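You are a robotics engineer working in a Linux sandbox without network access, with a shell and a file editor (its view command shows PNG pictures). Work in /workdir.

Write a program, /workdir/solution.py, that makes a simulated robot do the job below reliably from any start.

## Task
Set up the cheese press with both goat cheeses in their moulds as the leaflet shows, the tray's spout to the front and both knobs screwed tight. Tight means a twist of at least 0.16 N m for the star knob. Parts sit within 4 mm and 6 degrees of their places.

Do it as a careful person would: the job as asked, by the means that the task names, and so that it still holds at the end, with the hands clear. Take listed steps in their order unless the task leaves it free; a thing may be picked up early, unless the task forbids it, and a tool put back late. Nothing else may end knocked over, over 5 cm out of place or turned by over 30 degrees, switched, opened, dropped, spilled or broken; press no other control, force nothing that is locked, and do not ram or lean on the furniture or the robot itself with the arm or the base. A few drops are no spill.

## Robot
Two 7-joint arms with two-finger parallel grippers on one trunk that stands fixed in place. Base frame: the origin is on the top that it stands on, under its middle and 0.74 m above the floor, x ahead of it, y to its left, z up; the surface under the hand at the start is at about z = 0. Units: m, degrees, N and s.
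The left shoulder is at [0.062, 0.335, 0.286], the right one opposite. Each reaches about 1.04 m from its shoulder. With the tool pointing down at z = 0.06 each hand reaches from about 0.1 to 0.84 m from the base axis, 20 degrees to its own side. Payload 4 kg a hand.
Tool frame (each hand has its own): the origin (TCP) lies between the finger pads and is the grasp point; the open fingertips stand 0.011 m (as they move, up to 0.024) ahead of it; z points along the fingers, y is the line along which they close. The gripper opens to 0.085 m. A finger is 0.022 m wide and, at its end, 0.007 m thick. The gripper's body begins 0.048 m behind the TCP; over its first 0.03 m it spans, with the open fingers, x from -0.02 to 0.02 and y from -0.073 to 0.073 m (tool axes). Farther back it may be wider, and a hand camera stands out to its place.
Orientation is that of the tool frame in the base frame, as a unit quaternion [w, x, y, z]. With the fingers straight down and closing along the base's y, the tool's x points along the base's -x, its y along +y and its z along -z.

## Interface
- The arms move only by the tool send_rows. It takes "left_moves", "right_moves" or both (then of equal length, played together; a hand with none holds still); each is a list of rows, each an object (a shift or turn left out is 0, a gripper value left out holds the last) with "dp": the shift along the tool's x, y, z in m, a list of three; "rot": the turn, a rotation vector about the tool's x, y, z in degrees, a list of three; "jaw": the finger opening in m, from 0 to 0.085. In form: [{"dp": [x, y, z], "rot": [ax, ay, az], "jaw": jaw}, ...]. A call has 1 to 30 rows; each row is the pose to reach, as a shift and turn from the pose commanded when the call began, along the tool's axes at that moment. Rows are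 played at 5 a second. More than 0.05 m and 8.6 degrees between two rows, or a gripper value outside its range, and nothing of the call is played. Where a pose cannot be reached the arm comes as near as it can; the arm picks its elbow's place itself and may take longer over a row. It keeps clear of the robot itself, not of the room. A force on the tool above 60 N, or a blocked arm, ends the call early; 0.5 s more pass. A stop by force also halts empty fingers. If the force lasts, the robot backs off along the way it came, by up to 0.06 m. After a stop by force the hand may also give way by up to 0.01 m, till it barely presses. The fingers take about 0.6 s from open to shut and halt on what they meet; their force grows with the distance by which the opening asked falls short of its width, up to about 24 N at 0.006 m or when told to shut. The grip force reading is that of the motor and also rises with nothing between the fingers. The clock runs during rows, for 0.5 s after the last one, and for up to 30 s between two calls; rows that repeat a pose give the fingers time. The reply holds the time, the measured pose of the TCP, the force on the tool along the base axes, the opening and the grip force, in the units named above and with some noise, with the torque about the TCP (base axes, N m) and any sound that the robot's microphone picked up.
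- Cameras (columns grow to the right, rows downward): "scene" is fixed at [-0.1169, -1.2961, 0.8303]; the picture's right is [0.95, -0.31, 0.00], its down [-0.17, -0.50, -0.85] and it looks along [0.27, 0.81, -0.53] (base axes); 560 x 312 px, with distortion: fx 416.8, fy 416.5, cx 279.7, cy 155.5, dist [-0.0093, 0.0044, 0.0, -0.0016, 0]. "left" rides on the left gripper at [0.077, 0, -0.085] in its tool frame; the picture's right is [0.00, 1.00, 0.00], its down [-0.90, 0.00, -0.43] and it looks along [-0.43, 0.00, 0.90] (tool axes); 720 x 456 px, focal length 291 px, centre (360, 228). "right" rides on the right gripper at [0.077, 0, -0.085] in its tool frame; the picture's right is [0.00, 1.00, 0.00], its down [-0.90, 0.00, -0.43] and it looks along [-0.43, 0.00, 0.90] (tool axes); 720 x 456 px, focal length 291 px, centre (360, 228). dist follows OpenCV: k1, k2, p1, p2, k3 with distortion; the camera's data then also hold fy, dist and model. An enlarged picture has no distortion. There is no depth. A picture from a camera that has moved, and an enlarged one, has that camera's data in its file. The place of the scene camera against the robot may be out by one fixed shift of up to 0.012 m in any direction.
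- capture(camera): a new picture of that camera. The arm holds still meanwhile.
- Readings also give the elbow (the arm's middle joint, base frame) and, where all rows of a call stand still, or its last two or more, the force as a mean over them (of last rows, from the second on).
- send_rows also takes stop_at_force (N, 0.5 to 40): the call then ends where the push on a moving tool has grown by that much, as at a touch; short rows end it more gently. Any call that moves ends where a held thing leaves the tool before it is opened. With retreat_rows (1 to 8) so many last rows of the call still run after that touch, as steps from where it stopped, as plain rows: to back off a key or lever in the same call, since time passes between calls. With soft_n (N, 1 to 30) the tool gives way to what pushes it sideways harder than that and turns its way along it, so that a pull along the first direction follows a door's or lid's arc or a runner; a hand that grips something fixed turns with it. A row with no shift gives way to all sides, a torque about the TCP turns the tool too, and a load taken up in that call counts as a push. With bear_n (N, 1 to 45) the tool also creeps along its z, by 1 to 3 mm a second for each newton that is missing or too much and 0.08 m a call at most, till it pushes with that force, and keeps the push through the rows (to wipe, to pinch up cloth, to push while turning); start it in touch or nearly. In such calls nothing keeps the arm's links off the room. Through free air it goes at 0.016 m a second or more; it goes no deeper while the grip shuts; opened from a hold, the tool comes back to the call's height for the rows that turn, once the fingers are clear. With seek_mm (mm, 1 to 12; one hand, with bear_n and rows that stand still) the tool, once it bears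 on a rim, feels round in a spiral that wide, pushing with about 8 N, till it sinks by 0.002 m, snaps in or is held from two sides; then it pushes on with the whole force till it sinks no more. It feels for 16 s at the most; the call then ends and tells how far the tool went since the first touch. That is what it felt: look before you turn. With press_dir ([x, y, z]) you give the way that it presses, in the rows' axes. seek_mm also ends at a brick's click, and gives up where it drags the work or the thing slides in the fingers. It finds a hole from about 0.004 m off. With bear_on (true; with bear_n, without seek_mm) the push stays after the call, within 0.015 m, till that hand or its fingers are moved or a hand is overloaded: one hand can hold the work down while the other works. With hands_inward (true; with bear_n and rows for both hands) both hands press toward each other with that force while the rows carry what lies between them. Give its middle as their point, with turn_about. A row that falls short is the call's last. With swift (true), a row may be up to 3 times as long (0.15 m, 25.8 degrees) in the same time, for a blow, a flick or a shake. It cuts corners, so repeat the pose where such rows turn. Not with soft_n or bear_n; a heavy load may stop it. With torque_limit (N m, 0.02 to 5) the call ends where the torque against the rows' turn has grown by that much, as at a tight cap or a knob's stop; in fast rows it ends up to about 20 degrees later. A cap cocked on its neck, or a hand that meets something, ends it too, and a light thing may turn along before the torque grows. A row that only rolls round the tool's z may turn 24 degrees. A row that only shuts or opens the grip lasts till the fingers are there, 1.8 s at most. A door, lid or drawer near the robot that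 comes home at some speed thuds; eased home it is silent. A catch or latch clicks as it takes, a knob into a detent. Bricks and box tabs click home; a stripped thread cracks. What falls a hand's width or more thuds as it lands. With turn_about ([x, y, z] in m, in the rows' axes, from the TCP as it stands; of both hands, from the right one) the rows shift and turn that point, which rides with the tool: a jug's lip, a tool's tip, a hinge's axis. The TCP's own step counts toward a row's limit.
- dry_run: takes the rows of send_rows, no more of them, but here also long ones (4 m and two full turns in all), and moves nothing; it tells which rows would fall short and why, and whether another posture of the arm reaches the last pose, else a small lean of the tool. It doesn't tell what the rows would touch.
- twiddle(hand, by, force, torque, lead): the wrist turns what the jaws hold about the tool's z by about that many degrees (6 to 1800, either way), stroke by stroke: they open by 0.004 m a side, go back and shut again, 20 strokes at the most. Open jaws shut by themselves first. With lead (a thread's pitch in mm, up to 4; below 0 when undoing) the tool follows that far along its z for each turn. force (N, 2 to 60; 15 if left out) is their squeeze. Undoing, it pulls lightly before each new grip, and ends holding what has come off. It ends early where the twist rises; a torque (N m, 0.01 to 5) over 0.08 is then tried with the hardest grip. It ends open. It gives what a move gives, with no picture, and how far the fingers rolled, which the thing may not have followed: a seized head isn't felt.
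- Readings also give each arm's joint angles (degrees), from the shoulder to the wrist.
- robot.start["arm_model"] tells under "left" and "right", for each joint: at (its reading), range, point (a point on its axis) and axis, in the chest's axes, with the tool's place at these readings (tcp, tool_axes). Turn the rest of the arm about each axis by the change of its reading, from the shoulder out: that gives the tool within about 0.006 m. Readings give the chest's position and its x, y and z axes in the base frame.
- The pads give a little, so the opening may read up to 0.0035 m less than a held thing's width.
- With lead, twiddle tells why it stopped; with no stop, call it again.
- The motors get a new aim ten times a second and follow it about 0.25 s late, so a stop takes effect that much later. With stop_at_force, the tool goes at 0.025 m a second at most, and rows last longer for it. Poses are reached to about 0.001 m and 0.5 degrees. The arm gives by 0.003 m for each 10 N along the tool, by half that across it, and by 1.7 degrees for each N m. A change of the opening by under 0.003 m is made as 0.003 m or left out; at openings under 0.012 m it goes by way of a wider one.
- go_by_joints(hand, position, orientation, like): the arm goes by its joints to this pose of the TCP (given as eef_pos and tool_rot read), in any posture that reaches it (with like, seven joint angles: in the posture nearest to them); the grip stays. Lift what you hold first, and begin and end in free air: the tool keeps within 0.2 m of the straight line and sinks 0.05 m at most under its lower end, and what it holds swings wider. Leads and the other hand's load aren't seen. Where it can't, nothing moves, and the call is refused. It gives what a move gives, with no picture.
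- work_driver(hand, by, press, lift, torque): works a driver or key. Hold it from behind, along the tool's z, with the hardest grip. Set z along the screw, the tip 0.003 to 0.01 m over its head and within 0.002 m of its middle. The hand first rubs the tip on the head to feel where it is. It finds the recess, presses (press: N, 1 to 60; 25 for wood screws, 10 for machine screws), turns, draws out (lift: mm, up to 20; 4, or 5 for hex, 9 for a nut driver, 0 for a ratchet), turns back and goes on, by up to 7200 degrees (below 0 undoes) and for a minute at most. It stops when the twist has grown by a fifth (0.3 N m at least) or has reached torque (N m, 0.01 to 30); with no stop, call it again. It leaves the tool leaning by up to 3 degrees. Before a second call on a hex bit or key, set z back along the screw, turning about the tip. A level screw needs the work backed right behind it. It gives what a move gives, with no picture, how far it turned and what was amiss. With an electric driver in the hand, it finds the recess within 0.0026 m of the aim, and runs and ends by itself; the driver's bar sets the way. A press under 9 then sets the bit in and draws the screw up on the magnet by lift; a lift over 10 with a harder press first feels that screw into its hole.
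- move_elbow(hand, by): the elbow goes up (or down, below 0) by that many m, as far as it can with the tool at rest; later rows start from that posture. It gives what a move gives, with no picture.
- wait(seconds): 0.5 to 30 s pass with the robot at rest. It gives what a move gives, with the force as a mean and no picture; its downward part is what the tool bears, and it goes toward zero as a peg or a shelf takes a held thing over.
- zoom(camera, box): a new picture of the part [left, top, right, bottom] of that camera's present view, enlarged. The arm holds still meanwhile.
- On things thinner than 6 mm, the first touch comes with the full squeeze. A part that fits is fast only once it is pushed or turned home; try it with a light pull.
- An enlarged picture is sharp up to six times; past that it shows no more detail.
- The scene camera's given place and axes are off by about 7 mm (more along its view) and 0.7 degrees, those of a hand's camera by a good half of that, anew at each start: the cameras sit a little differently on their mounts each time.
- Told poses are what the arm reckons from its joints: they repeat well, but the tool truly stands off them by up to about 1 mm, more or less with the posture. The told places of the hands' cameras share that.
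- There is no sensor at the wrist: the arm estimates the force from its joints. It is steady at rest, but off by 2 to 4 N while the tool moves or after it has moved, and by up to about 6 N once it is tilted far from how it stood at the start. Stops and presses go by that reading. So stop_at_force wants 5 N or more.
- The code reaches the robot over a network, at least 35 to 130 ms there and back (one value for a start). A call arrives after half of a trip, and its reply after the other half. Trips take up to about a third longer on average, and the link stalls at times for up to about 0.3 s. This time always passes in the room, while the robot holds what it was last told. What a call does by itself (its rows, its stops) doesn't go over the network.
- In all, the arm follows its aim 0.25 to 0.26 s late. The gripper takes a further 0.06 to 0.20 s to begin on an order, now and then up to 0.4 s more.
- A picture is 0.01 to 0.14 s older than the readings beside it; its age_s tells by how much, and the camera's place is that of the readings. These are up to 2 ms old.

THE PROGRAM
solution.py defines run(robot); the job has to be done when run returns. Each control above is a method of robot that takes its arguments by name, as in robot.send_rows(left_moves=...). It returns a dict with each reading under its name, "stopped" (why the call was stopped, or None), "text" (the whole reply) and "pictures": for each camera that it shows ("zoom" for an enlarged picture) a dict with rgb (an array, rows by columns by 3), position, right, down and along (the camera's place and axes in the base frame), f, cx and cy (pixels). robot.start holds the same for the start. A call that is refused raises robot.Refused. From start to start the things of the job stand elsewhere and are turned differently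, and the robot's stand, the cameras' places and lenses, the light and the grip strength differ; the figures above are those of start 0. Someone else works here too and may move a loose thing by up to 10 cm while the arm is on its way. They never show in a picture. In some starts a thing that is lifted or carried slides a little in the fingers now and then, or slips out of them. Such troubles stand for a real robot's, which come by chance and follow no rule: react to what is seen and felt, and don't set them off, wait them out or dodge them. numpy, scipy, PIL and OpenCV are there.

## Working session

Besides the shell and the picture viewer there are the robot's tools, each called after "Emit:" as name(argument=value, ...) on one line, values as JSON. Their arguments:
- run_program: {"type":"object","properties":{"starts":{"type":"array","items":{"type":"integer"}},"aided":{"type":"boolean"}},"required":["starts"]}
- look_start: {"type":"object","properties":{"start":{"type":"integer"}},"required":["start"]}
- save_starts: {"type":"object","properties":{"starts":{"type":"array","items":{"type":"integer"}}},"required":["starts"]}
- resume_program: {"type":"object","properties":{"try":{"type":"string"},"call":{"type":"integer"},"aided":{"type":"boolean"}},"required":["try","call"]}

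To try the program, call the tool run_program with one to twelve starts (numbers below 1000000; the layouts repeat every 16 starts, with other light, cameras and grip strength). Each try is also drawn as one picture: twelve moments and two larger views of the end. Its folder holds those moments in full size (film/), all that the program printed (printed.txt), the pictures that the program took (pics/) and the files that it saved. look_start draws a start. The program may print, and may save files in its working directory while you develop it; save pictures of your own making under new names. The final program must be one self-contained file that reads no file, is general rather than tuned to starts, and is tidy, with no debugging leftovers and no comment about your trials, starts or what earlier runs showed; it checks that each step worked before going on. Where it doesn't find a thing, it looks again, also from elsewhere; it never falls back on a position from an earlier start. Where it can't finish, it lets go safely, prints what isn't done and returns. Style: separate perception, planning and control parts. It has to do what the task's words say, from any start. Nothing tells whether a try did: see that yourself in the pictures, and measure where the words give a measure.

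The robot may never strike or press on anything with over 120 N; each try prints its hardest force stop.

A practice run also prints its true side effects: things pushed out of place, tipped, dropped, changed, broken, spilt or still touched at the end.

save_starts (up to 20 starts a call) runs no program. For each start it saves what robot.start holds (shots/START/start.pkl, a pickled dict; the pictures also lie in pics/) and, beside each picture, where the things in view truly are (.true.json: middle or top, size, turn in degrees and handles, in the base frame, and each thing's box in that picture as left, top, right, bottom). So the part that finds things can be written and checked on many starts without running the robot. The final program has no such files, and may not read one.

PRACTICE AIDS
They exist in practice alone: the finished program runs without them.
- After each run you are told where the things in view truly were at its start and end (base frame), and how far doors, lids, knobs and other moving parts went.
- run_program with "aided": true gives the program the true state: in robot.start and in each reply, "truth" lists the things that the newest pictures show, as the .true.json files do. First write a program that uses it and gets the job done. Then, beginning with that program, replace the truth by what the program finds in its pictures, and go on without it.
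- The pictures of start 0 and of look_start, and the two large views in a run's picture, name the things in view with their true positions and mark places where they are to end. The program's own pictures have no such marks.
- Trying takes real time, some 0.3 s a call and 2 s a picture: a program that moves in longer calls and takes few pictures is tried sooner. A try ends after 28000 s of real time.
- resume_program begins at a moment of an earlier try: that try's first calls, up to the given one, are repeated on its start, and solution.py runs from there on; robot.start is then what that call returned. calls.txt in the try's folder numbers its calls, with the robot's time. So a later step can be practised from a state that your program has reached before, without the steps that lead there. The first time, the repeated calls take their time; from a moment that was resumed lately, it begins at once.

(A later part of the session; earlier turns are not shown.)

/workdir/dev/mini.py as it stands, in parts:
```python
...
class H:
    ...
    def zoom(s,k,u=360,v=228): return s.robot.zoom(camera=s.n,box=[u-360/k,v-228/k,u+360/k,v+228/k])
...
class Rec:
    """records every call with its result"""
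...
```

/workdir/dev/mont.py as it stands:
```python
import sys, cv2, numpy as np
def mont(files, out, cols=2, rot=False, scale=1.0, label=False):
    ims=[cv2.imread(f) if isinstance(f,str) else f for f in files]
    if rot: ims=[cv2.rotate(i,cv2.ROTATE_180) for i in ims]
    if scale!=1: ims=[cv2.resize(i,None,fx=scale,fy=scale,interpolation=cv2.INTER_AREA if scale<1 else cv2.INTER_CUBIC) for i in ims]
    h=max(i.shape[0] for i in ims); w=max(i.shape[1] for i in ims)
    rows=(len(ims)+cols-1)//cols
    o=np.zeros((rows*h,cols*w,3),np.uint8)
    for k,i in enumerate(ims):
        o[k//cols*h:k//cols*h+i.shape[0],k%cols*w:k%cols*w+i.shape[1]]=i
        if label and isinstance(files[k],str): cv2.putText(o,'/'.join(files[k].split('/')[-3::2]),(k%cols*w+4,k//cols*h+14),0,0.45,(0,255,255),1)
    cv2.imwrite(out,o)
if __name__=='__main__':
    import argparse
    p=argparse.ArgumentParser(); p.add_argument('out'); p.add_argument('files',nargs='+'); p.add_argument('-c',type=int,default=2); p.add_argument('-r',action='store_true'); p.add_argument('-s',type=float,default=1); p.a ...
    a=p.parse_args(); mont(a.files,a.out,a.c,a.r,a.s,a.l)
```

View /workdir/dev/a.png

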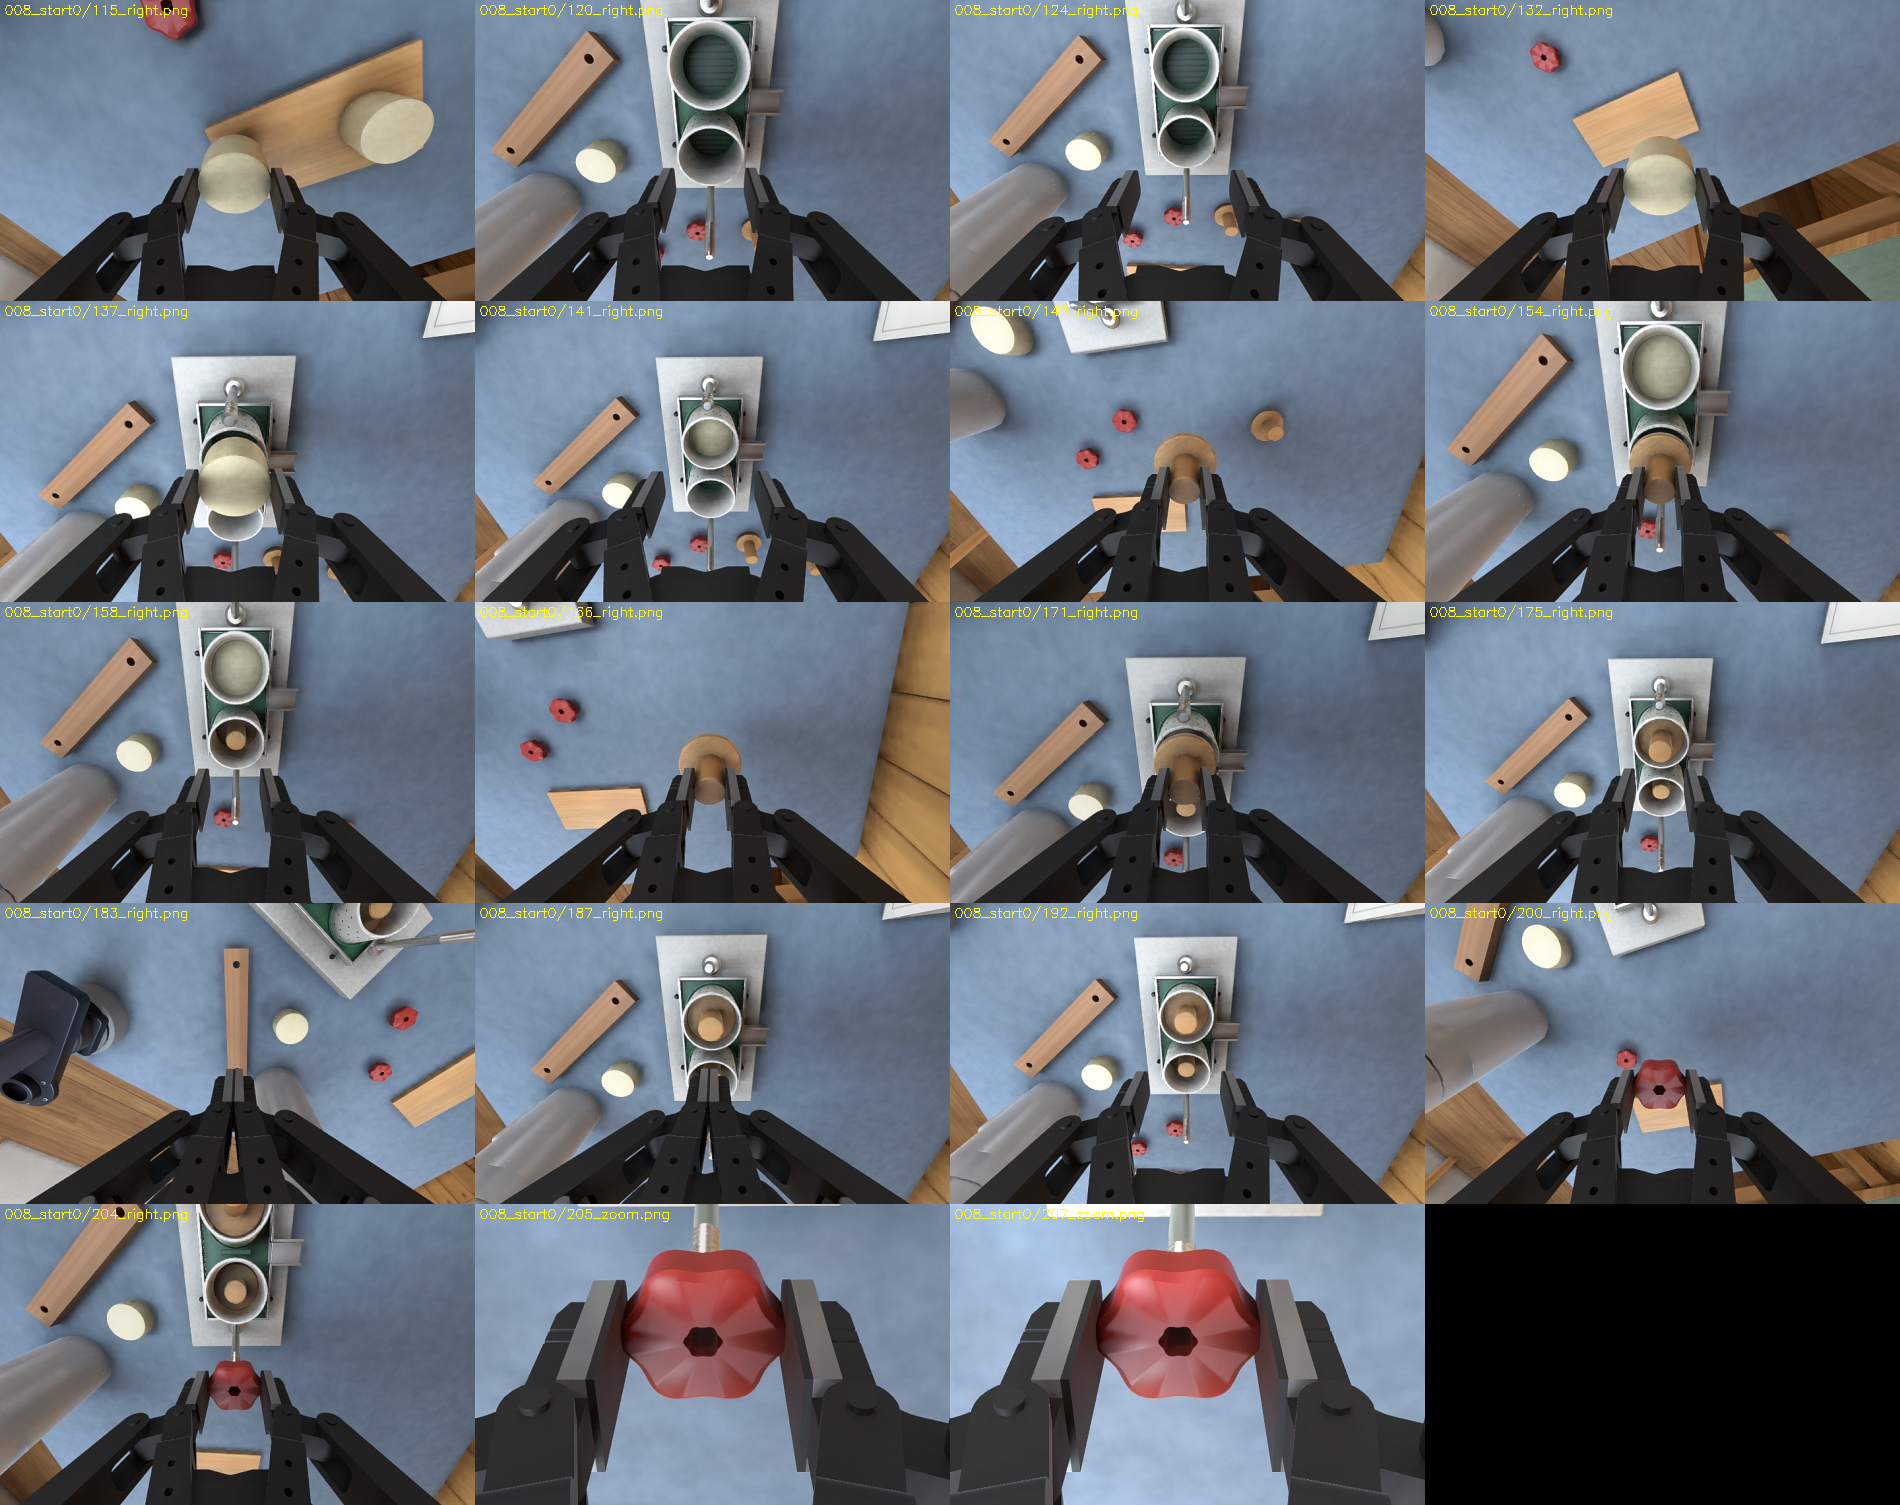

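```bash
cd /workdir; cat dev/mini.py > solution.py; cat >> solution.py <<'EOF'
def show(r): print([l for l in r['text'].split('\n') if not l.startswith(('left','chest','right_elbow'))])
def run(robot):
    robot=Rec(robot)
    for by,lead in ((360,2.0),(360,2.0),(720,2.0)):
        t=time.time(); r=robot.twiddle(hand='right',by=by,force=15,torque=0.25,lead=lead); show(r); print(time.time()-t, [k for k in r if not k.startswith(('left','right_'))])
        r=robot.zoom(camera='right',box=[240,214,480,366]); print([(t['centre'],t['yaw']) for t in r['truth'] if 'knob' in t['name']])
EOF
```

```text
(no output)
```

Emit:
resume_program(try="runs/008_start0", call=175, aided=true)

```text
start 0: the program ran to its end; ended at 340 s after 6 calls; force stops 0; side effects: none; picture: runs/009_start0/film.png
truly, at the start (base frame, m): press base middle [0.321, -0.188, 0.076], turned 87.0 degrees; whey tray middle [0.406, 0.039, 0.009], turned -100.0 degrees; drain plate middle [0.495, -0.209, 0.014], turned -12.0 degrees; cheese mould middle [0.209, 0.083, 0.028], turned 110.0 degrees; fresh goat cheese middle [0.186, -0.569, 0.027], turned -97.0 degrees; wooden follower middle [0.384, -0.409, 0.022], turned 27.0 degrees; cheese mould middle [0.289, 0.177, 0.028], turned -61.0 degrees; fresh goat cheese middle [0.3, -0.602, 0.027], turned -97.0 degrees; wooden follower middle [0.506, -0.45, 0.022], turned 32.0 degrees; press beam middle [0.127, -0.19, 0.009], turned -144.0 degrees; star knob middle [0.286, -0.401, 0.009], turned 161.0 degrees; star knob middle [0.202, -0.454, 0.009], turned -115.0 degrees; leaflet middle [0.612, 0.147, 0.133], turned -87.0 degrees
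truly, at the end (base frame, m): press base middle [0.321, -0.188, 0.076], turned 87.0 degrees; whey tray middle [0.338, -0.189, 0.04], turned 87.0 degrees; drain plate middle [0.322, -0.188, 0.049], turned -93.0 degrees; cheese mould middle [0.32, -0.223, 0.069], turned 117.0 degrees; fresh goat cheese middle [0.172, -0.261, 0.017], turned 50.0 degrees; cheese mould middle [0.324, -0.154, 0.069], turned -54.0 degrees; wooden follower middle [0.323, -0.153, 0.097], turned 39.0 degrees; press beam middle [0.127, -0.19, 0.009], turned -144.0 degrees; star knob middle [0.317, -0.273, 0.149], turned 179.0 degrees; star knob middle [0.202, -0.454, 0.009], turned -115.0 degrees; small cheese board middle [0.255, -0.597, 0.005], turned -97.0 degrees
['clock: 247.7', 'right_eef_pos: [0.3166, -0.2738, 0.1733]', 'right_tool_rot: [-0.001, -0.69, 0.724, 0.002]', 'right_ft_force: [-0.3, 0.7, 0.6]', 'right_mean force: [-0.49, 0.61, 0.57]', 'right_ft_torque: [-0.2, -0.11, -0.23]', 'right_gripper_width: 0.0552', 'right_grasp_force: 0.0', 'right_joint angles: [4.2, 5.8, -8.3, 129.1, 1.0, 45.3, -106.0]', 'fingers rolled: 360.0', 'strokes: 3']
137.1828420162201 ['stopped', 'text', 'clock', 'chest position', 'chest axes', 'fingers rolled', 'strokes', 'truth', 'pictures']
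[([0.317, -0.273, 0.153], 178.0), ([0.202, -0.454, 0.009], -115.0)]
['clock: 280.2', 'right_eef_pos: [0.3164, -0.2732, 0.1726]', 'right_tool_rot: [0.001, -0.691, 0.722, 0.0]', 'right_ft_force: [-0.8, 0.8, 0.6]', 'right_mean force: [-0.83, 0.82, 0.52]', 'right_ft_torque: [-0.21, -0.19, -0.15]', 'right_gripper_width: 0.0552', 'right_grasp_force: 0.1', 'right_joint angles: [8.3, 5.6, -4.1, 129.5, 0.5, 44.8, -105.2]', 'fingers rolled: 360.0', 'strokes: 3']
139.59263038635254 ['stopped', 'text', 'clock', 'chest position', 'chest axes', 'fingers rolled', 'strokes', 'truth', 'pictures']
[([0.317, -0.273, 0.152], 178.0), ([0.202, -0.454, 0.009], -115.0)]
['clock: 339.9', 'right_eef_pos: [0.3164, -0.2738, 0.1704]', 'right_tool_rot: [0.001, -0.69, 0.724, -0.003]', 'right_ft_force: [0.3, -0.5, 0.6]', 'right_mean force: [0.39, -0.49, 0.61]', 'right_ft_torque: [0.0, -0.15, 0.02]', 'right_gripper_width: 0.0552', 'right_grasp_force: 0.0', 'right_joint angles: [12.8, 5.7, 0.4, 130.0, 0.4, 44.2, -105.4]', 'fingers rolled: 720.0', 'strokes: 5']
286.4760584831238 ['stopped', 'text', 'clock', 'chest position', 'chest axes', 'fingers rolled', 'strokes', 'truth', 'pictures']
[([0.317, -0.273, 0.149], 179.0), ([0.202, -0.454, 0.009], -115.0)]
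```

```bash
cd /workdir; R=runs/009_start0; python3 dev/mont.py dev/a.png $(ls $R/pics/*.png | tail -n 3) runs/008_start0/pics/{115,132}_right.png runs/007_start0/pics/$(ls runs/007_start0/pics | grep right.png | tail -2 | head -1) -c 3 -s 0.8 -l
```

```text
(no output)
```

View /workdir/dev/a.png

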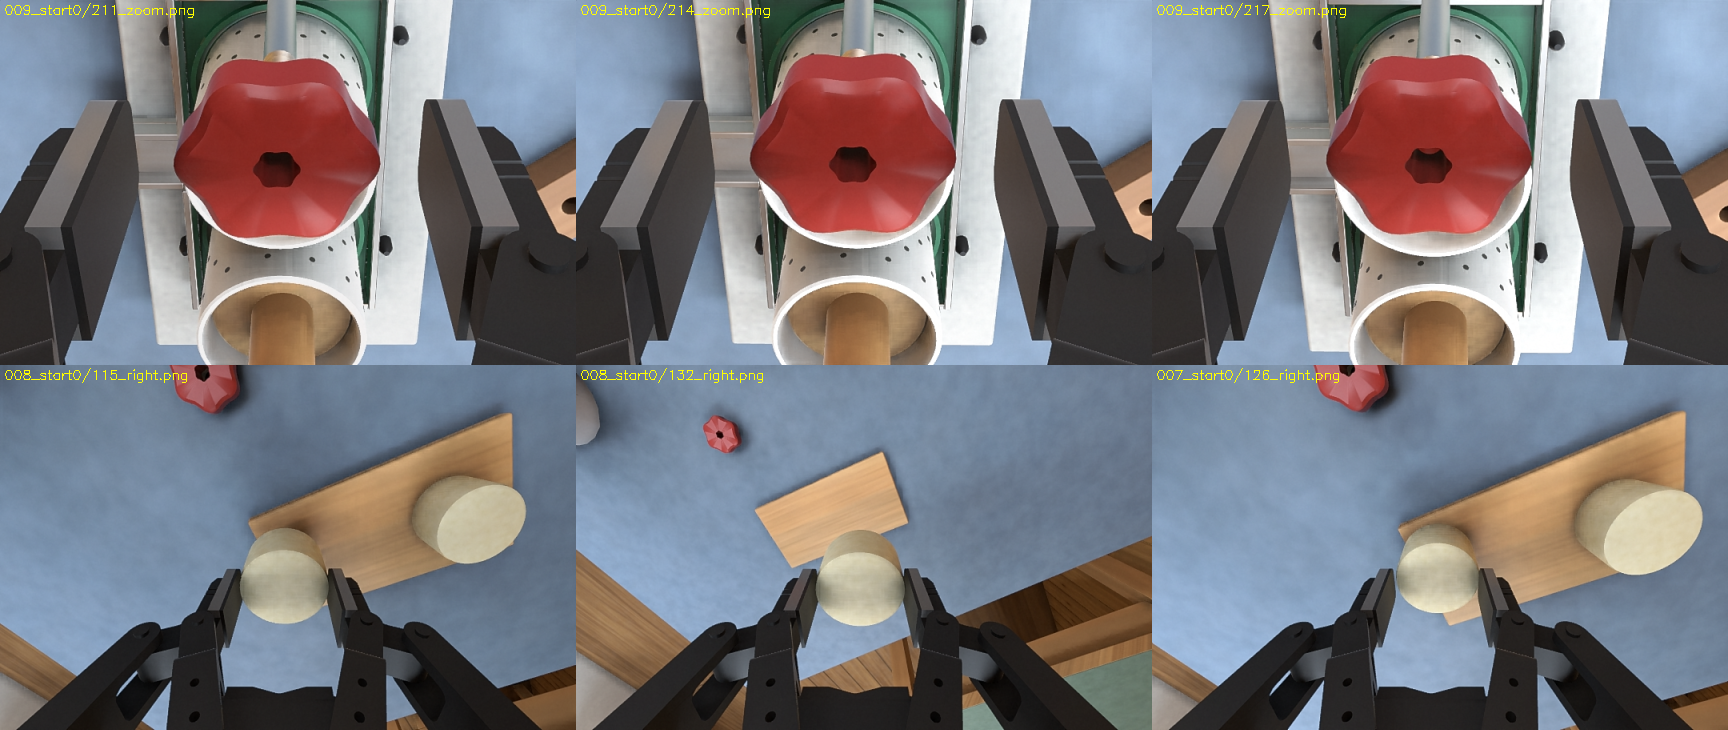

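```bash
cd /workdir; ls -la . src dev runs shots | head -100; cat src/00_head.py src/10_geometry.py
```

```text
.:
total 40
drwxr-xr-x  8 agent agent 4096 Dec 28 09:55 .
drwxr-xr-x 22 root  root  4096 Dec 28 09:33 ..
drwxr-xr-x  2 agent agent 4096 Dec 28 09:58 dev
drwxr-xr-x  2 agent agent 4096 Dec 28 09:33 pics
drwxr-xr-x 10 agent agent 4096 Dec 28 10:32 runs
drwxr-xr-x 18 agent agent 4096 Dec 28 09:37 shots
-rw-r--r--  1 agent agent 4925 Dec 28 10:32 solution.py
drwxr-xr-x  2 agent agent 4096 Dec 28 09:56 src
drwxr-xr-x  3 agent agent 4096 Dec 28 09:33 start0

dev:
total 4568
drwxr-xr-x 2 agent agent    4096 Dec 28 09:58 .
drwxr-xr-x 8 agent agent    4096 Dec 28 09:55 ..
-rw-r--r-- 1 agent agent 1559745 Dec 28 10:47 a.png
-rw-r--r-- 1 agent agent 3050594 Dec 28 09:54 b.png
-rw-r--r-- 1 agent agent    1352 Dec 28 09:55 core0.py
-rw-r--r-- 1 agent agent    1592 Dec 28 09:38 lay.py
-rw-r--r-- 1 agent agent     196 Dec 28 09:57 m.pkl
-rw-r--r-- 1 agent agent     204 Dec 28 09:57 m0.001.pkl
-rw-r--r-- 1 agent agent    1024 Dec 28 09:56 m1.py
-rw-r--r-- 1 agent agent    1730 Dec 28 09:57 m2.py
-rw-r--r-- 1 agent agent     204 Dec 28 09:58 m3.pkl
-rw-r--r-- 1 agent agent    2998 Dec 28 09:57 m3.py
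-rw-r--r-- 1 agent agent    1989 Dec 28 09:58 m4.py
-rw-r--r-- 1 agent agent    3979 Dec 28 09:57 meas.py
-rw-r--r-- 1 agent agent    4418 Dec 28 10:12 mini.py
-rw-r--r-- 1 agent agent    1132 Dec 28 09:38 mont.py
-rw-r--r-- 1 agent agent    1203 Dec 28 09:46 ortho.py

runs:
total 40
drwxr-xr-x 10 agent agent 4096 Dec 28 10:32 .
drwxr-xr-x  8 agent agent 4096 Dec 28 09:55 ..
drwxr-xr-x  4 agent agent 4096 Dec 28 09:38 002_start0
drwxr-xr-x  4 agent agent 4096 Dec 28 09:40 003_start0
drwxr-xr-x  4 agent agent 4096 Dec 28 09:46 004_start0
drwxr-xr-x  4 agent agent 4096 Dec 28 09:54 005_start0
drwxr-xr-x  4 agent agent 4096 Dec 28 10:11 006_start0
drwxr-xr-x  4 agent agent 4096 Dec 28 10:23 007_start0
drwxr-xr-x  4 agent agent 4096 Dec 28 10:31 008_start0
drwxr-xr-x  4 agent agent 4096 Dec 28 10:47 009_start0

shots:
total 72
drwxr-xr-x 18 agent agent 4096 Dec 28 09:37 .
drwxr-xr-x  8 agent agent 4096 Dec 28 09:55 ..
drwxr-xr-x  3 agent agent 4096 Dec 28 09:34 0
drwxr-xr-x  3 agent agent 4096 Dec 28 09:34 1
drwxr-xr-x  3 agent agent 4096 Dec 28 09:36 10
drwxr-xr-x  3 agent agent 4096 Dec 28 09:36 11
drwxr-xr-x  3 agent agent 4096 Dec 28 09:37 12
drwxr-xr-x  3 agent agent 4096 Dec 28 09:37 13
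drwxr-xr-x  3 agent agent 4096 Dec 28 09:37 14
drwxr-xr-x  3 agent agent 4096 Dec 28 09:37 15
drwxr-xr-x  3 agent agent 4096 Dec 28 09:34 2
drwxr-xr-x  3 agent agent 4096 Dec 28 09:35 3
drwxr-xr-x  3 agent agent 4096 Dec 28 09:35 4
drwxr-xr-x  3 agent agent 4096 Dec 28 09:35 5
drwxr-xr-x  3 agent agent 4096 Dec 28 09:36 6
drwxr-xr-x  3 agent agent 4096 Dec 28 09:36 7
drwxr-xr-x  3 agent agent 4096 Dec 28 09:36 8
drwxr-xr-x  3 agent agent 4096 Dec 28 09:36 9

src:
total 20
drwxr-xr-x 2 agent agent 4096 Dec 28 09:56 .
drwxr-xr-x 8 agent agent 4096 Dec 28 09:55 ..
-rw-r--r-- 1 agent agent  562 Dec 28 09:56 00_head.py
-rw-r--r-- 1 agent agent 5799 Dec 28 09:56 10_geometry.py
"""Sets up the cheese press: tray, drain plate, moulds, cheeses, followers, beam and knobs.

Perception fits edge models of the parts to the hand cameras' pictures, planning picks hands,
grips and routes, and control moves the arms. The job at the end ties the three together.
"""
from dataclasses import dataclass, field
from functools import cached_property
from itertools import product

import cv2
import numpy as np
from numpy.linalg import inv, norm
from scipy.spatial.transform import Rotation

MM = 0.001
CORNERS = [(-1, -1), (1, -1), (1, 1), (-1, 1)]


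# ----------------------------------------------------------------------------
# Geometry
# ----------------------------------------------------------------------------

def frame(position=(0, 0, 0), rotation=None):
    pose = np.eye(4)
    pose[:3, 3] = position
    if rotation is not None:
        pose[:3, :3] = rotation
    return pose


def turn(vector):
    """Rotation matrix of a rotation vector in degrees."""
    return cv2.Rodrigues(np.radians(np.array(vector, float)))[0]


def turn_between(first, second):
    """Rotation vector, in degrees and in the axes of `first`, that leads to `second`."""
    return Rotation.from_matrix(first[:3, :3].T @ second[:3, :3]).as_rotvec(degrees=True)


def upright(x=0.0, y=0.0, z=0.0, yaw=0.0):
    return frame((x, y, z), turn((0, 0, yaw)))


def nudge(six):
    """Small rigid motion from a shift in mm and a rotation vector in degrees."""
    return frame(np.array(six[:3]) * MM, turn(six[3:]))


def shifted(pose, shift):
    return frame(shift) @ pose


def raised(pose, height):
    return shifted(pose, (0, 0, height))


def at_height(pose, z):
    return raised(pose, z - pose[2, 3])


def carry(pose, points):
    return np.asarray(points) @ pose[:3, :3].T + pose[:3, 3]


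def wrap(angle, period=360.0):
    return (angle + period / 2) % period - period / 2


def yaw_of(pose):
    """Turn about the vertical, read from the y axis so that it serves parts and tools alike."""
    return np.degrees(np.arctan2(-pose[0, 1], pose[1, 1]))


def lean_of(pose):
    return np.degrees(np.arccos(np.clip(pose[2, 2], -1, 1)))


def gap(first, second):
    """Level distance between two poses."""
    return norm(first[:2, 3] - second[:2, 3])


def unit(vectors):
    return vectors / (norm(vectors, axis=-1, keepdims=True) + 1e-12)


def tool_pose(position, yaw):
    """Pose of a tool that points straight down."""
    return frame(position, turn((0, 0, yaw)) @ np.diag([-1.0, 1.0, -1.0]))


class Shape:
    """The edges and solids of a part in its own frame. Built in mm, kept in m."""

    def __init__(self, spacing=2.0):
        self.spacing = spacing
        self.points = np.zeros((0, 3))
        self.tangents = np.zeros((0, 3))
        self.blocks = []
        self.drums = []

    def curve(self, points):
        points = np.array(points, float)
        self.points = np.vstack([self.points, (points[1:] + points[:-1]) / 2 * MM])
        self.tangents = np.vstack([self.tangents, unit(np.diff(points, axis=0))])

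    def line(self, start, end):
        count = max(3, int(norm(np.subtract(end, start)) / self.spacing))
        self.curve(np.linspace(start, end, count + 3)[1:-1])

    def chain(self, corners, z):
        for start, end in zip(corners, corners[1:]):
            self.line((*start, z), (*end, z))

    def rectangle(self, half_x, half_y, z):
        self.chain([(a * half_x, b * half_y) for a, b in CORNERS + CORNERS[:1]], z)

    def circle(self, radius, z, x=0.0, y=0.0):
        angle = np.linspace(0, 2 * np.pi, max(17, int(2 * np.pi * radius / self.spacing)))
        radius = radius / np.cos(angle[1] / 2)
        self.curve(np.c_[x + radius * np.cos(angle), y + radius * np.sin(angle), 0 * angle + z])

    def block(self, low, high):
        self.blocks.append((np.array(low) * MM, np.array(high) * MM))

    def drum(self, radius, bottom, top, x=0.0, y=0.0, bore=0.0, flanks=True):
        self.drums.append((np.array([x, y]) * MM, radius * MM, bore * MM, bottom * MM, top * MM,
                           flanks))

    def edges(self, eye):
        """Edge points and their tangents as seen from `eye`, the flanks of drums included."""
        points, tangents = [self.points], [self.tangents]
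        for centre, radius, _, bottom, top, flanks in self.drums:
            away = eye[:2] - centre
            if not flanks or norm(away) < 1.2 * radius:
                continue
            heights = np.arange(bottom + MM, top - MM / 2, self.spacing * MM)
            for side in (-1, 1):
                angle = np.arctan2(away[1], away[0]) + side * np.arccos(radius / norm(away))
                spot = centre + radius * np.array([np.cos(angle), np.sin(angle)])
                points.append(np.c_[np.tile(spot, (len(heights), 1)), heights])
                tangents.append(np.tile([0.0, 0.0, 1.0], (len(heights), 1)))
        points, tangents = np.vstack(points), np.vstack(tangents)
        seen = ~self.hides(eye, points, -0.25 * MM)
        return points[seen], tangents[seen]

    def hides(self, eye, points, margin):
        """Which points have a solid, grown by `margin`, between them and the eye."""
        ray = eye - points
        ray = np.where(np.abs(ray) < 1e-9, 1e-9, ray)
        hidden = np.zeros(len(points), bool)
        for low, high in self.blocks:
            ends = np.stack([(low - margin - points) / ray, (high + margin - points) / ray])
            enter, leave = ends.min(0).max(1), ends.max(0).min(1)
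            hidden |= np.minimum(leave, 1) > np.maximum(enter, 0)
        square = (ray[:, :2] ** 2).sum(1)
        for centre, radius, bore, bottom, top, _ in self.drums:
            offset = points[:, :2] - centre
            middle = -(offset * ray[:, :2]).sum(1) / square
            miss = (offset ** 2).sum(1) - middle ** 2 * square
            half = np.sqrt(np.maximum((radius + margin) ** 2 - miss, 0) / square)
            hollow = np.sqrt(np.maximum((bore - margin) ** 2 * (bore > 0) - miss, 0) / square)
            ends = (np.array([[bottom - margin], [top + margin]]) - points[:, 2]) / ray[:, 2]
            enter = np.maximum(np.maximum(ends.min(0), 0), middle - half)
            leave = np.minimum(np.minimum(ends.max(0), 1), middle + half)
            hidden |= (leave > enter) & ((enter < middle - hollow) | (leave > middle + hollow))
        return hidden
```

```bash
cd /workdir; cat dev/mini.py dev/meas.py; cat dev/mont.py
```

```text
import numpy as np, time, os, pickle
from scipy.spatial.transform import Rotation as Rot
R0=np.diag([-1.,1,-1])
def Rz(a): return Rot.from_euler('z',a,degrees=True).as_matrix()
def down(yaw,tilt=0): return Rz(yaw)@R0@Rot.from_euler('y',tilt,degrees=True).as_matrix()
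def q2R(q): return Rot.from_quat([q[1],q[2],q[3],q[0]]).as_matrix()
class H:
    def __init__(s,robot,name):
        s.robot=robot; s.n=name; s.r=robot.start; s.sync()
    def sync(s):
        s.p=np.array(s.r[s.n+'_eef_pos']); s.R=q2R(s.r[s.n+'_tool_rot'])
    def move(s,p=None,R=None,jaw=None,step=0.045,hold=0,**kw):
        p=s.p if p is None else np.array(p,float); R=s.R if R is None else R
        rv=Rot.from_matrix(s.R.T@R).as_rotvec(degrees=True)
        n=max(1,int(np.ceil(max(np.linalg.norm(p-s.p)/step,np.linalg.norm(rv)/8))))
        if n+hold>30:
            s.move((s.p+p)/2,s.R@Rot.from_rotvec(rv/2,degrees=True).as_matrix(),jaw,step,**kw); return s.move(p,R,jaw,step,hold,**kw)
        dp=s.R.T@(p-s.p)
        rows=[{'dp':list(dp*min(k,n)/n),'rot':list(rv*min(k,n)/n)} for k in range(1,n+1+hold)]
        if jaw is not None:
            for r in rows: r['jaw']=jaw
        t=time.time()
        s.r=s.robot.send_rows(**{s.n+'_moves':rows},**kw)
        s.p=p; s.R=R
        e=np.array(s.r[s.n+'_eef_pos'])-p
        print(s.n[0],(p*1000).round(1),'e',(e*1000).round(1),'F',s.r[s.n+'_ft_force'],'w',s.r[s.n+'_gripper_width'],s.r[s.n+'_grasp_force'],(s.r['stopped'] or '')[:110],[l for l in s.r['text'].split('\n') if not l.startswith(('left','right_','right joints','chest','clock','stopped'))] or '','t',s.r['clock'],round(time.time()-t,1))
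        if s.r['stopped'] or np.linalg.norm(e)>0.004: s.sync(); s.R=R
        return s.r
    def view(s,target,yaw,dist,elev=90):
        """camera looks at the target from the given elevation"""
        R=down(yaw,25.6-(90-elev))
        along=R@np.array([-0.432,0,0.902])
        s.move(np.array(target)-along*dist-R@np.array([0.077,0,-0.085]),R,hold=1)
    def at(s,P,k):
        d=np.array(P)-(s.p+s.R@np.array([0.077,0,-0.085])); d=s.R.T@d
        z=d@[-0.432,0,0.902]; u=360+290.8*d[1]/z; v=228+290.8*(d@[-0.902,0,-0.432])/z
        u=np.clip(u,360/k,720-360/k); v=np.clip(v,228/k,456-228/k)
        return s.zoom(k,u,v)
    def cap(s): return s.robot.capture(camera=s.n)
    def zoom(s,k,u=360,v=228): return s.robot.zoom(camera=s.n,box=[u-360/k,v-228/k,u+360/k,v+228/k])
def T(robot,name): return [t for t in robot.start['truth'] if t['name']==name]
class Rec:
    """records every call with its result"""
    def __init__(s,robot): s.robot=robot; s.start=robot.start; s.Refused=robot.Refused; s.n=0; s.last=robot.start
    def __getattr__(s,name):
        def f(**kw):
            r=getattr(s.robot,name)(**kw); s.n+=1
            if 'right_eef_pos' in r: s.last=r
            if r.get('pictures'):
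                st={k:v for k,v in s.last.items() if k not in('pictures','text','arm_model')}
                st['pic']={k:v for k,v in list(r['pictures'].values())[0].items() if k!='rgb'}; st['call']=(name,kw); st['truth']=r.get('truth')
                pickle.dump(st,open(f'pics/{s.n:03d}.pkl','wb'))
            return r
        return f
def tip(w): 
    return 0.011+0.057*(np.sqrt(1-min(0.656,abs(w/2-0.005)/0.057)**2)-0.755)
def at(c,yaw,x,y,z): return np.array([c[0],c[1],0])+Rz(yaw)@[x,y,0]+[0,0,z]
BASE=(.32098,-.18876); BY=87.09
def yawto(h,p,y0,y1):
    n=int(np.ceil(abs(y1-y0)/150+1e-6)); p0=h.p.copy()
    for k in range(1,n+1): h.move(p0+(np.array(p)-p0)*k/n,down(y0+(y1-y0)*k/n))
def fine(h,p):
    h.move(p,hold=1); e=np.array(p)-h.r[h.n+'_eef_pos']
    if np.linalg.norm(e[:2])>0.0003: h.move(p+e,hold=1); print('   fine ->',((h.r[h.n+'_eef_pos']-p)*1000).round(2))
def job(h,src,y0,y1,w,opening,jaw,ztip,dst,y2,zdst,release,hover,zc=0.19):
    h.move([h.p[0],h.p[1],zc]); yawto(h,[src[0],src[1],zc],y0,y1)
    h.move([src[0],src[1],ztip+tip(w)+0.03],jaw=opening); fine(h,np.array([src[0],src[1],ztip+tip(w)]))
    h.move(jaw=jaw,hold=1); h.move(h.p+[0,0,0.03],hold=2); h.cap()
    h.move([src[0],src[1],zc+0.02]); yawto(h,[dst[0],dst[1],zc+0.02],y1,y2)
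    z=zdst+ztip+tip(w)
    fine(h,np.array([dst[0],dst[1],z+hover])); h.cap(); h.zoom(1.7,360,220)
    if release is None: return
    r=h.move(h.p-[0,0,hover+0.004],step=0.004,stop_at_force=6); print('  seat err',(r[h.n+'_eef_pos'][2]-z)*1000)
    h.move(jaw=release,hold=1); h.move(h.p+[0,0,0.06]); h.cap()
import sys,glob,pickle
exec(open('/workdir/src/00_head.py').read()); exec(open('/workdir/src/10_geometry.py').read())
from scipy.optimize import least_squares
np.set_printoptions(precision=2,suppress=True,linewidth=150)
s_,c_=np.sin(np.radians(25.5)),np.cos(np.radians(25.5))
NOM=frame([.077,0,-.085],np.array([[0,1,0],[-c_,0,-s_],[-s_,0,c_]]).T)
class V:
    def __init__(s,st,rgb):
        p=st['pic']; s.rgb=rgb; s.f=p['f']; s.c=np.array([p['cx'],p['cy']])-0.5
        R=Rotation.from_matrix(np.array([p['right'],p['down'],p['along']]).T).as_matrix()
        s.told=frame(st['right_eef_pos'],R@NOM[:3,:3].T)@NOM; s.pose=s.told
        g=cv2.GaussianBlur(rgb.astype('f4'),(0,0),1.0)
        s.gx=cv2.Sobel(g,-1,1,0)/8; s.gy=cv2.Sobel(g,-1,0,1)/8
    def project(s,P,pose=None):
        q=carry(inv(s.pose if pose is None else pose),P); return q[...,:2]/q[...,2:]*s.f+s.c
    def ortho(s,T,w,h,res=1e-4):
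        u,v=np.meshgrid(np.arange(-w/2,w/2,res),np.arange(-h/2,h/2,res))
        uv=s.project(carry(T,np.stack([u,-v,0*u],-1))).astype('f4')
        return cv2.remap(s.rgb,uv[...,0],uv[...,1],cv2.INTER_CUBIC)[...,::-1].copy()
    def match(s,P,Tn,reach):
        uv=s.project(P); t=unit(s.project(P+Tn*1e-4)-uv); n=np.c_[-t[:,1],t[:,0]]
        k=np.arange(-reach,reach+1); q=(uv[:,None]+k[None,:,None]*n[:,None]).astype('f4')
        gx=cv2.remap(s.gx,q[...,0],q[...,1],1); gy=cv2.remap(s.gy,q[...,0],q[...,1],1)
        a=norm(gx*n[:,None,0:1]+gy*n[:,None,1:2],axis=-1); b=norm(gx*t[:,None,0:1]+gy*t[:,None,1:2],axis=-1)
        sc=(a-b)*np.exp(-(k/reach)**2*1.5); i=np.clip(sc.argmax(1),1,len(k)-2); r=np.arange(len(P))
        l,m,h=a[r,i-1],a[r,i],a[r,i+1]
        for _ in range(2):
            i=np.clip(i+(h>m)-(l>m)*1*(h<=m),1,len(k)-2); l,m,h=a[r,i-1],a[r,i],a[r,i+1]
        ok=(m>2.5)&(m>=l)&(m>=h)&(uv>4).all(1)&(uv<[715,451]).all(1)&(m>2*b[r,i])
        off=k[i]+0.5*(l-h)/(l-2*m+h-1e-6)
        return ok,uv+off[:,None]*n,n
def views(run):
    pk=sorted(glob.glob(run+'/pics/*.pkl')); pn=[f for f in sorted(glob.glob(run+'/pics/*.png')) if '/000' not in f]
    return {int(b.split('/')[-1][:3]):V(pickle.load(open(a,'rb')),cv2.imread(b)[...,::-1].copy()) for a,b in zip(pk,pn)}
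def draw(v,shape,T):
    im=v.rgb[...,::-1].copy(); P,_=shape.edges(carry(inv(T),v.pose[:3,3]))
    for u in v.project(carry(T,P)): cv2.circle(im,tuple(int(x) for x in np.round(u*8)),6,(0,0,255),-1,16,3)
    return im
def bundle(make,dims,T0,vs,mount,free_mount=False,reaches=(14,8,5,3,3),zfree=0.01,jit=0.3):
    names=list(dims); x=np.r_[np.zeros(6),[dims[k] for k in names],mount,np.zeros(3*len(vs))]; x0=x.copy(); n=len(names)
    def un(x):
        return T0@nudge(x[:6]),make(**dict(zip(names,x[6:6+n]))),[frame(x[12+n+3*i:15+n+3*i]*MM)@v.told@nudge(x[6+n:12+n]) for i,v in enumerate(vs)]
    sig=np.r_[20,20,zfree,.01,.01,20,np.full(n,3.),np.full(6,10 if free_mount else 1e-3),np.full(3*len(vs),jit)]
    for reach in reaches:
        T,sh,C=un(x); obs=[]
        for v,c in zip(vs,C):
            v.pose=c; vis=~sh.hides(carry(inv(T),c[:3,3]),sh.points,-.25*MM)
            ok,uv,nn=v.match(carry(T,sh.points),sh.tangents@T[:3,:3].T,reach); ok&=vis; obs.append((ok,uv[ok],nn[ok]))
        def res(x):
            T,sh,C=un(x); r=np.concatenate([((v.project(carry(T,sh.points[ok]),c)-uv)*nn).sum(1) for v,c,(ok,uv,nn) in zip(vs,C,obs)])
            k=reach/4; return np.r_[np.sign(r)*k*np.sqrt(np.log1p((r/k)**2)),(x-x0)/sig]
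        x=least_squares(res,x,diff_step=None,x_scale=1.0,method='lm',max_nfev=20*len(x)).x
    T,sh,C=un(x)
    for v,c in zip(vs,C): v.pose=c
    print('pose',T[:3,3]*1000,round(yaw_of(T),2),{k:round(float(a),2) for k,a in zip(names,x[6:])},'mount',x[6+n:12+n],'rms',res(x).std().round(2),'\n jit',x[12+n:])
    return T,sh,x[6+n:12+n]
class S(Shape):
    def line(s,a,b): s.curve(np.linspace(a,b,30)[1:-1])
    def circle(s,r,z,x=0,y=0):
        a=np.linspace(0,2*np.pi,41); r=r/np.cos(a[1]/2); s.curve(np.c_[x+r*np.cos(a),y+r*np.sin(a),0*a+z])
import sys, cv2, numpy as np
def mont(files, out, cols=2, rot=False, scale=1.0, label=False):
    ims=[cv2.imread(f) if isinstance(f,str) else f for f in files]
    if rot: ims=[cv2.rotate(i,cv2.ROTATE_180) for i in ims]
    if scale!=1: ims=[cv2.resize(i,None,fx=scale,fy=scale,interpolation=cv2.INTER_AREA if scale<1 else cv2.INTER_CUBIC) for i in ims]
    h=max(i.shape[0] for i in ims); w=max(i.shape[1] for i in ims)
    rows=(len(ims)+cols-1)//cols
    o=np.zeros((rows*h,cols*w,3),np.uint8)
    for k,i in enumerate(ims):
        o[k//cols*h:k//cols*h+i.shape[0],k%cols*w:k%cols*w+i.shape[1]]=i
        if label and isinstance(files[k],str): cv2.putText(o,'/'.join(files[k].split('/')[-3::2]),(k%cols*w+4,k//cols*h+14),0,0.45,(0,255,255),1)
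    cv2.imwrite(out,o)
if __name__=='__main__':
    import argparse
    p=argparse.ArgumentParser(); p.add_argument('out'); p.add_argument('files',nargs='+'); p.add_argument('-c',type=int,default=2); p.add_argument('-r',action='store_true'); p.add_argument('-s',type=float,default=1); p.add_argument('-l',action='store_true')
    a=p.parse_args(); mont(a.files,a.out,a.c,a.r,a.s,a.l)
```

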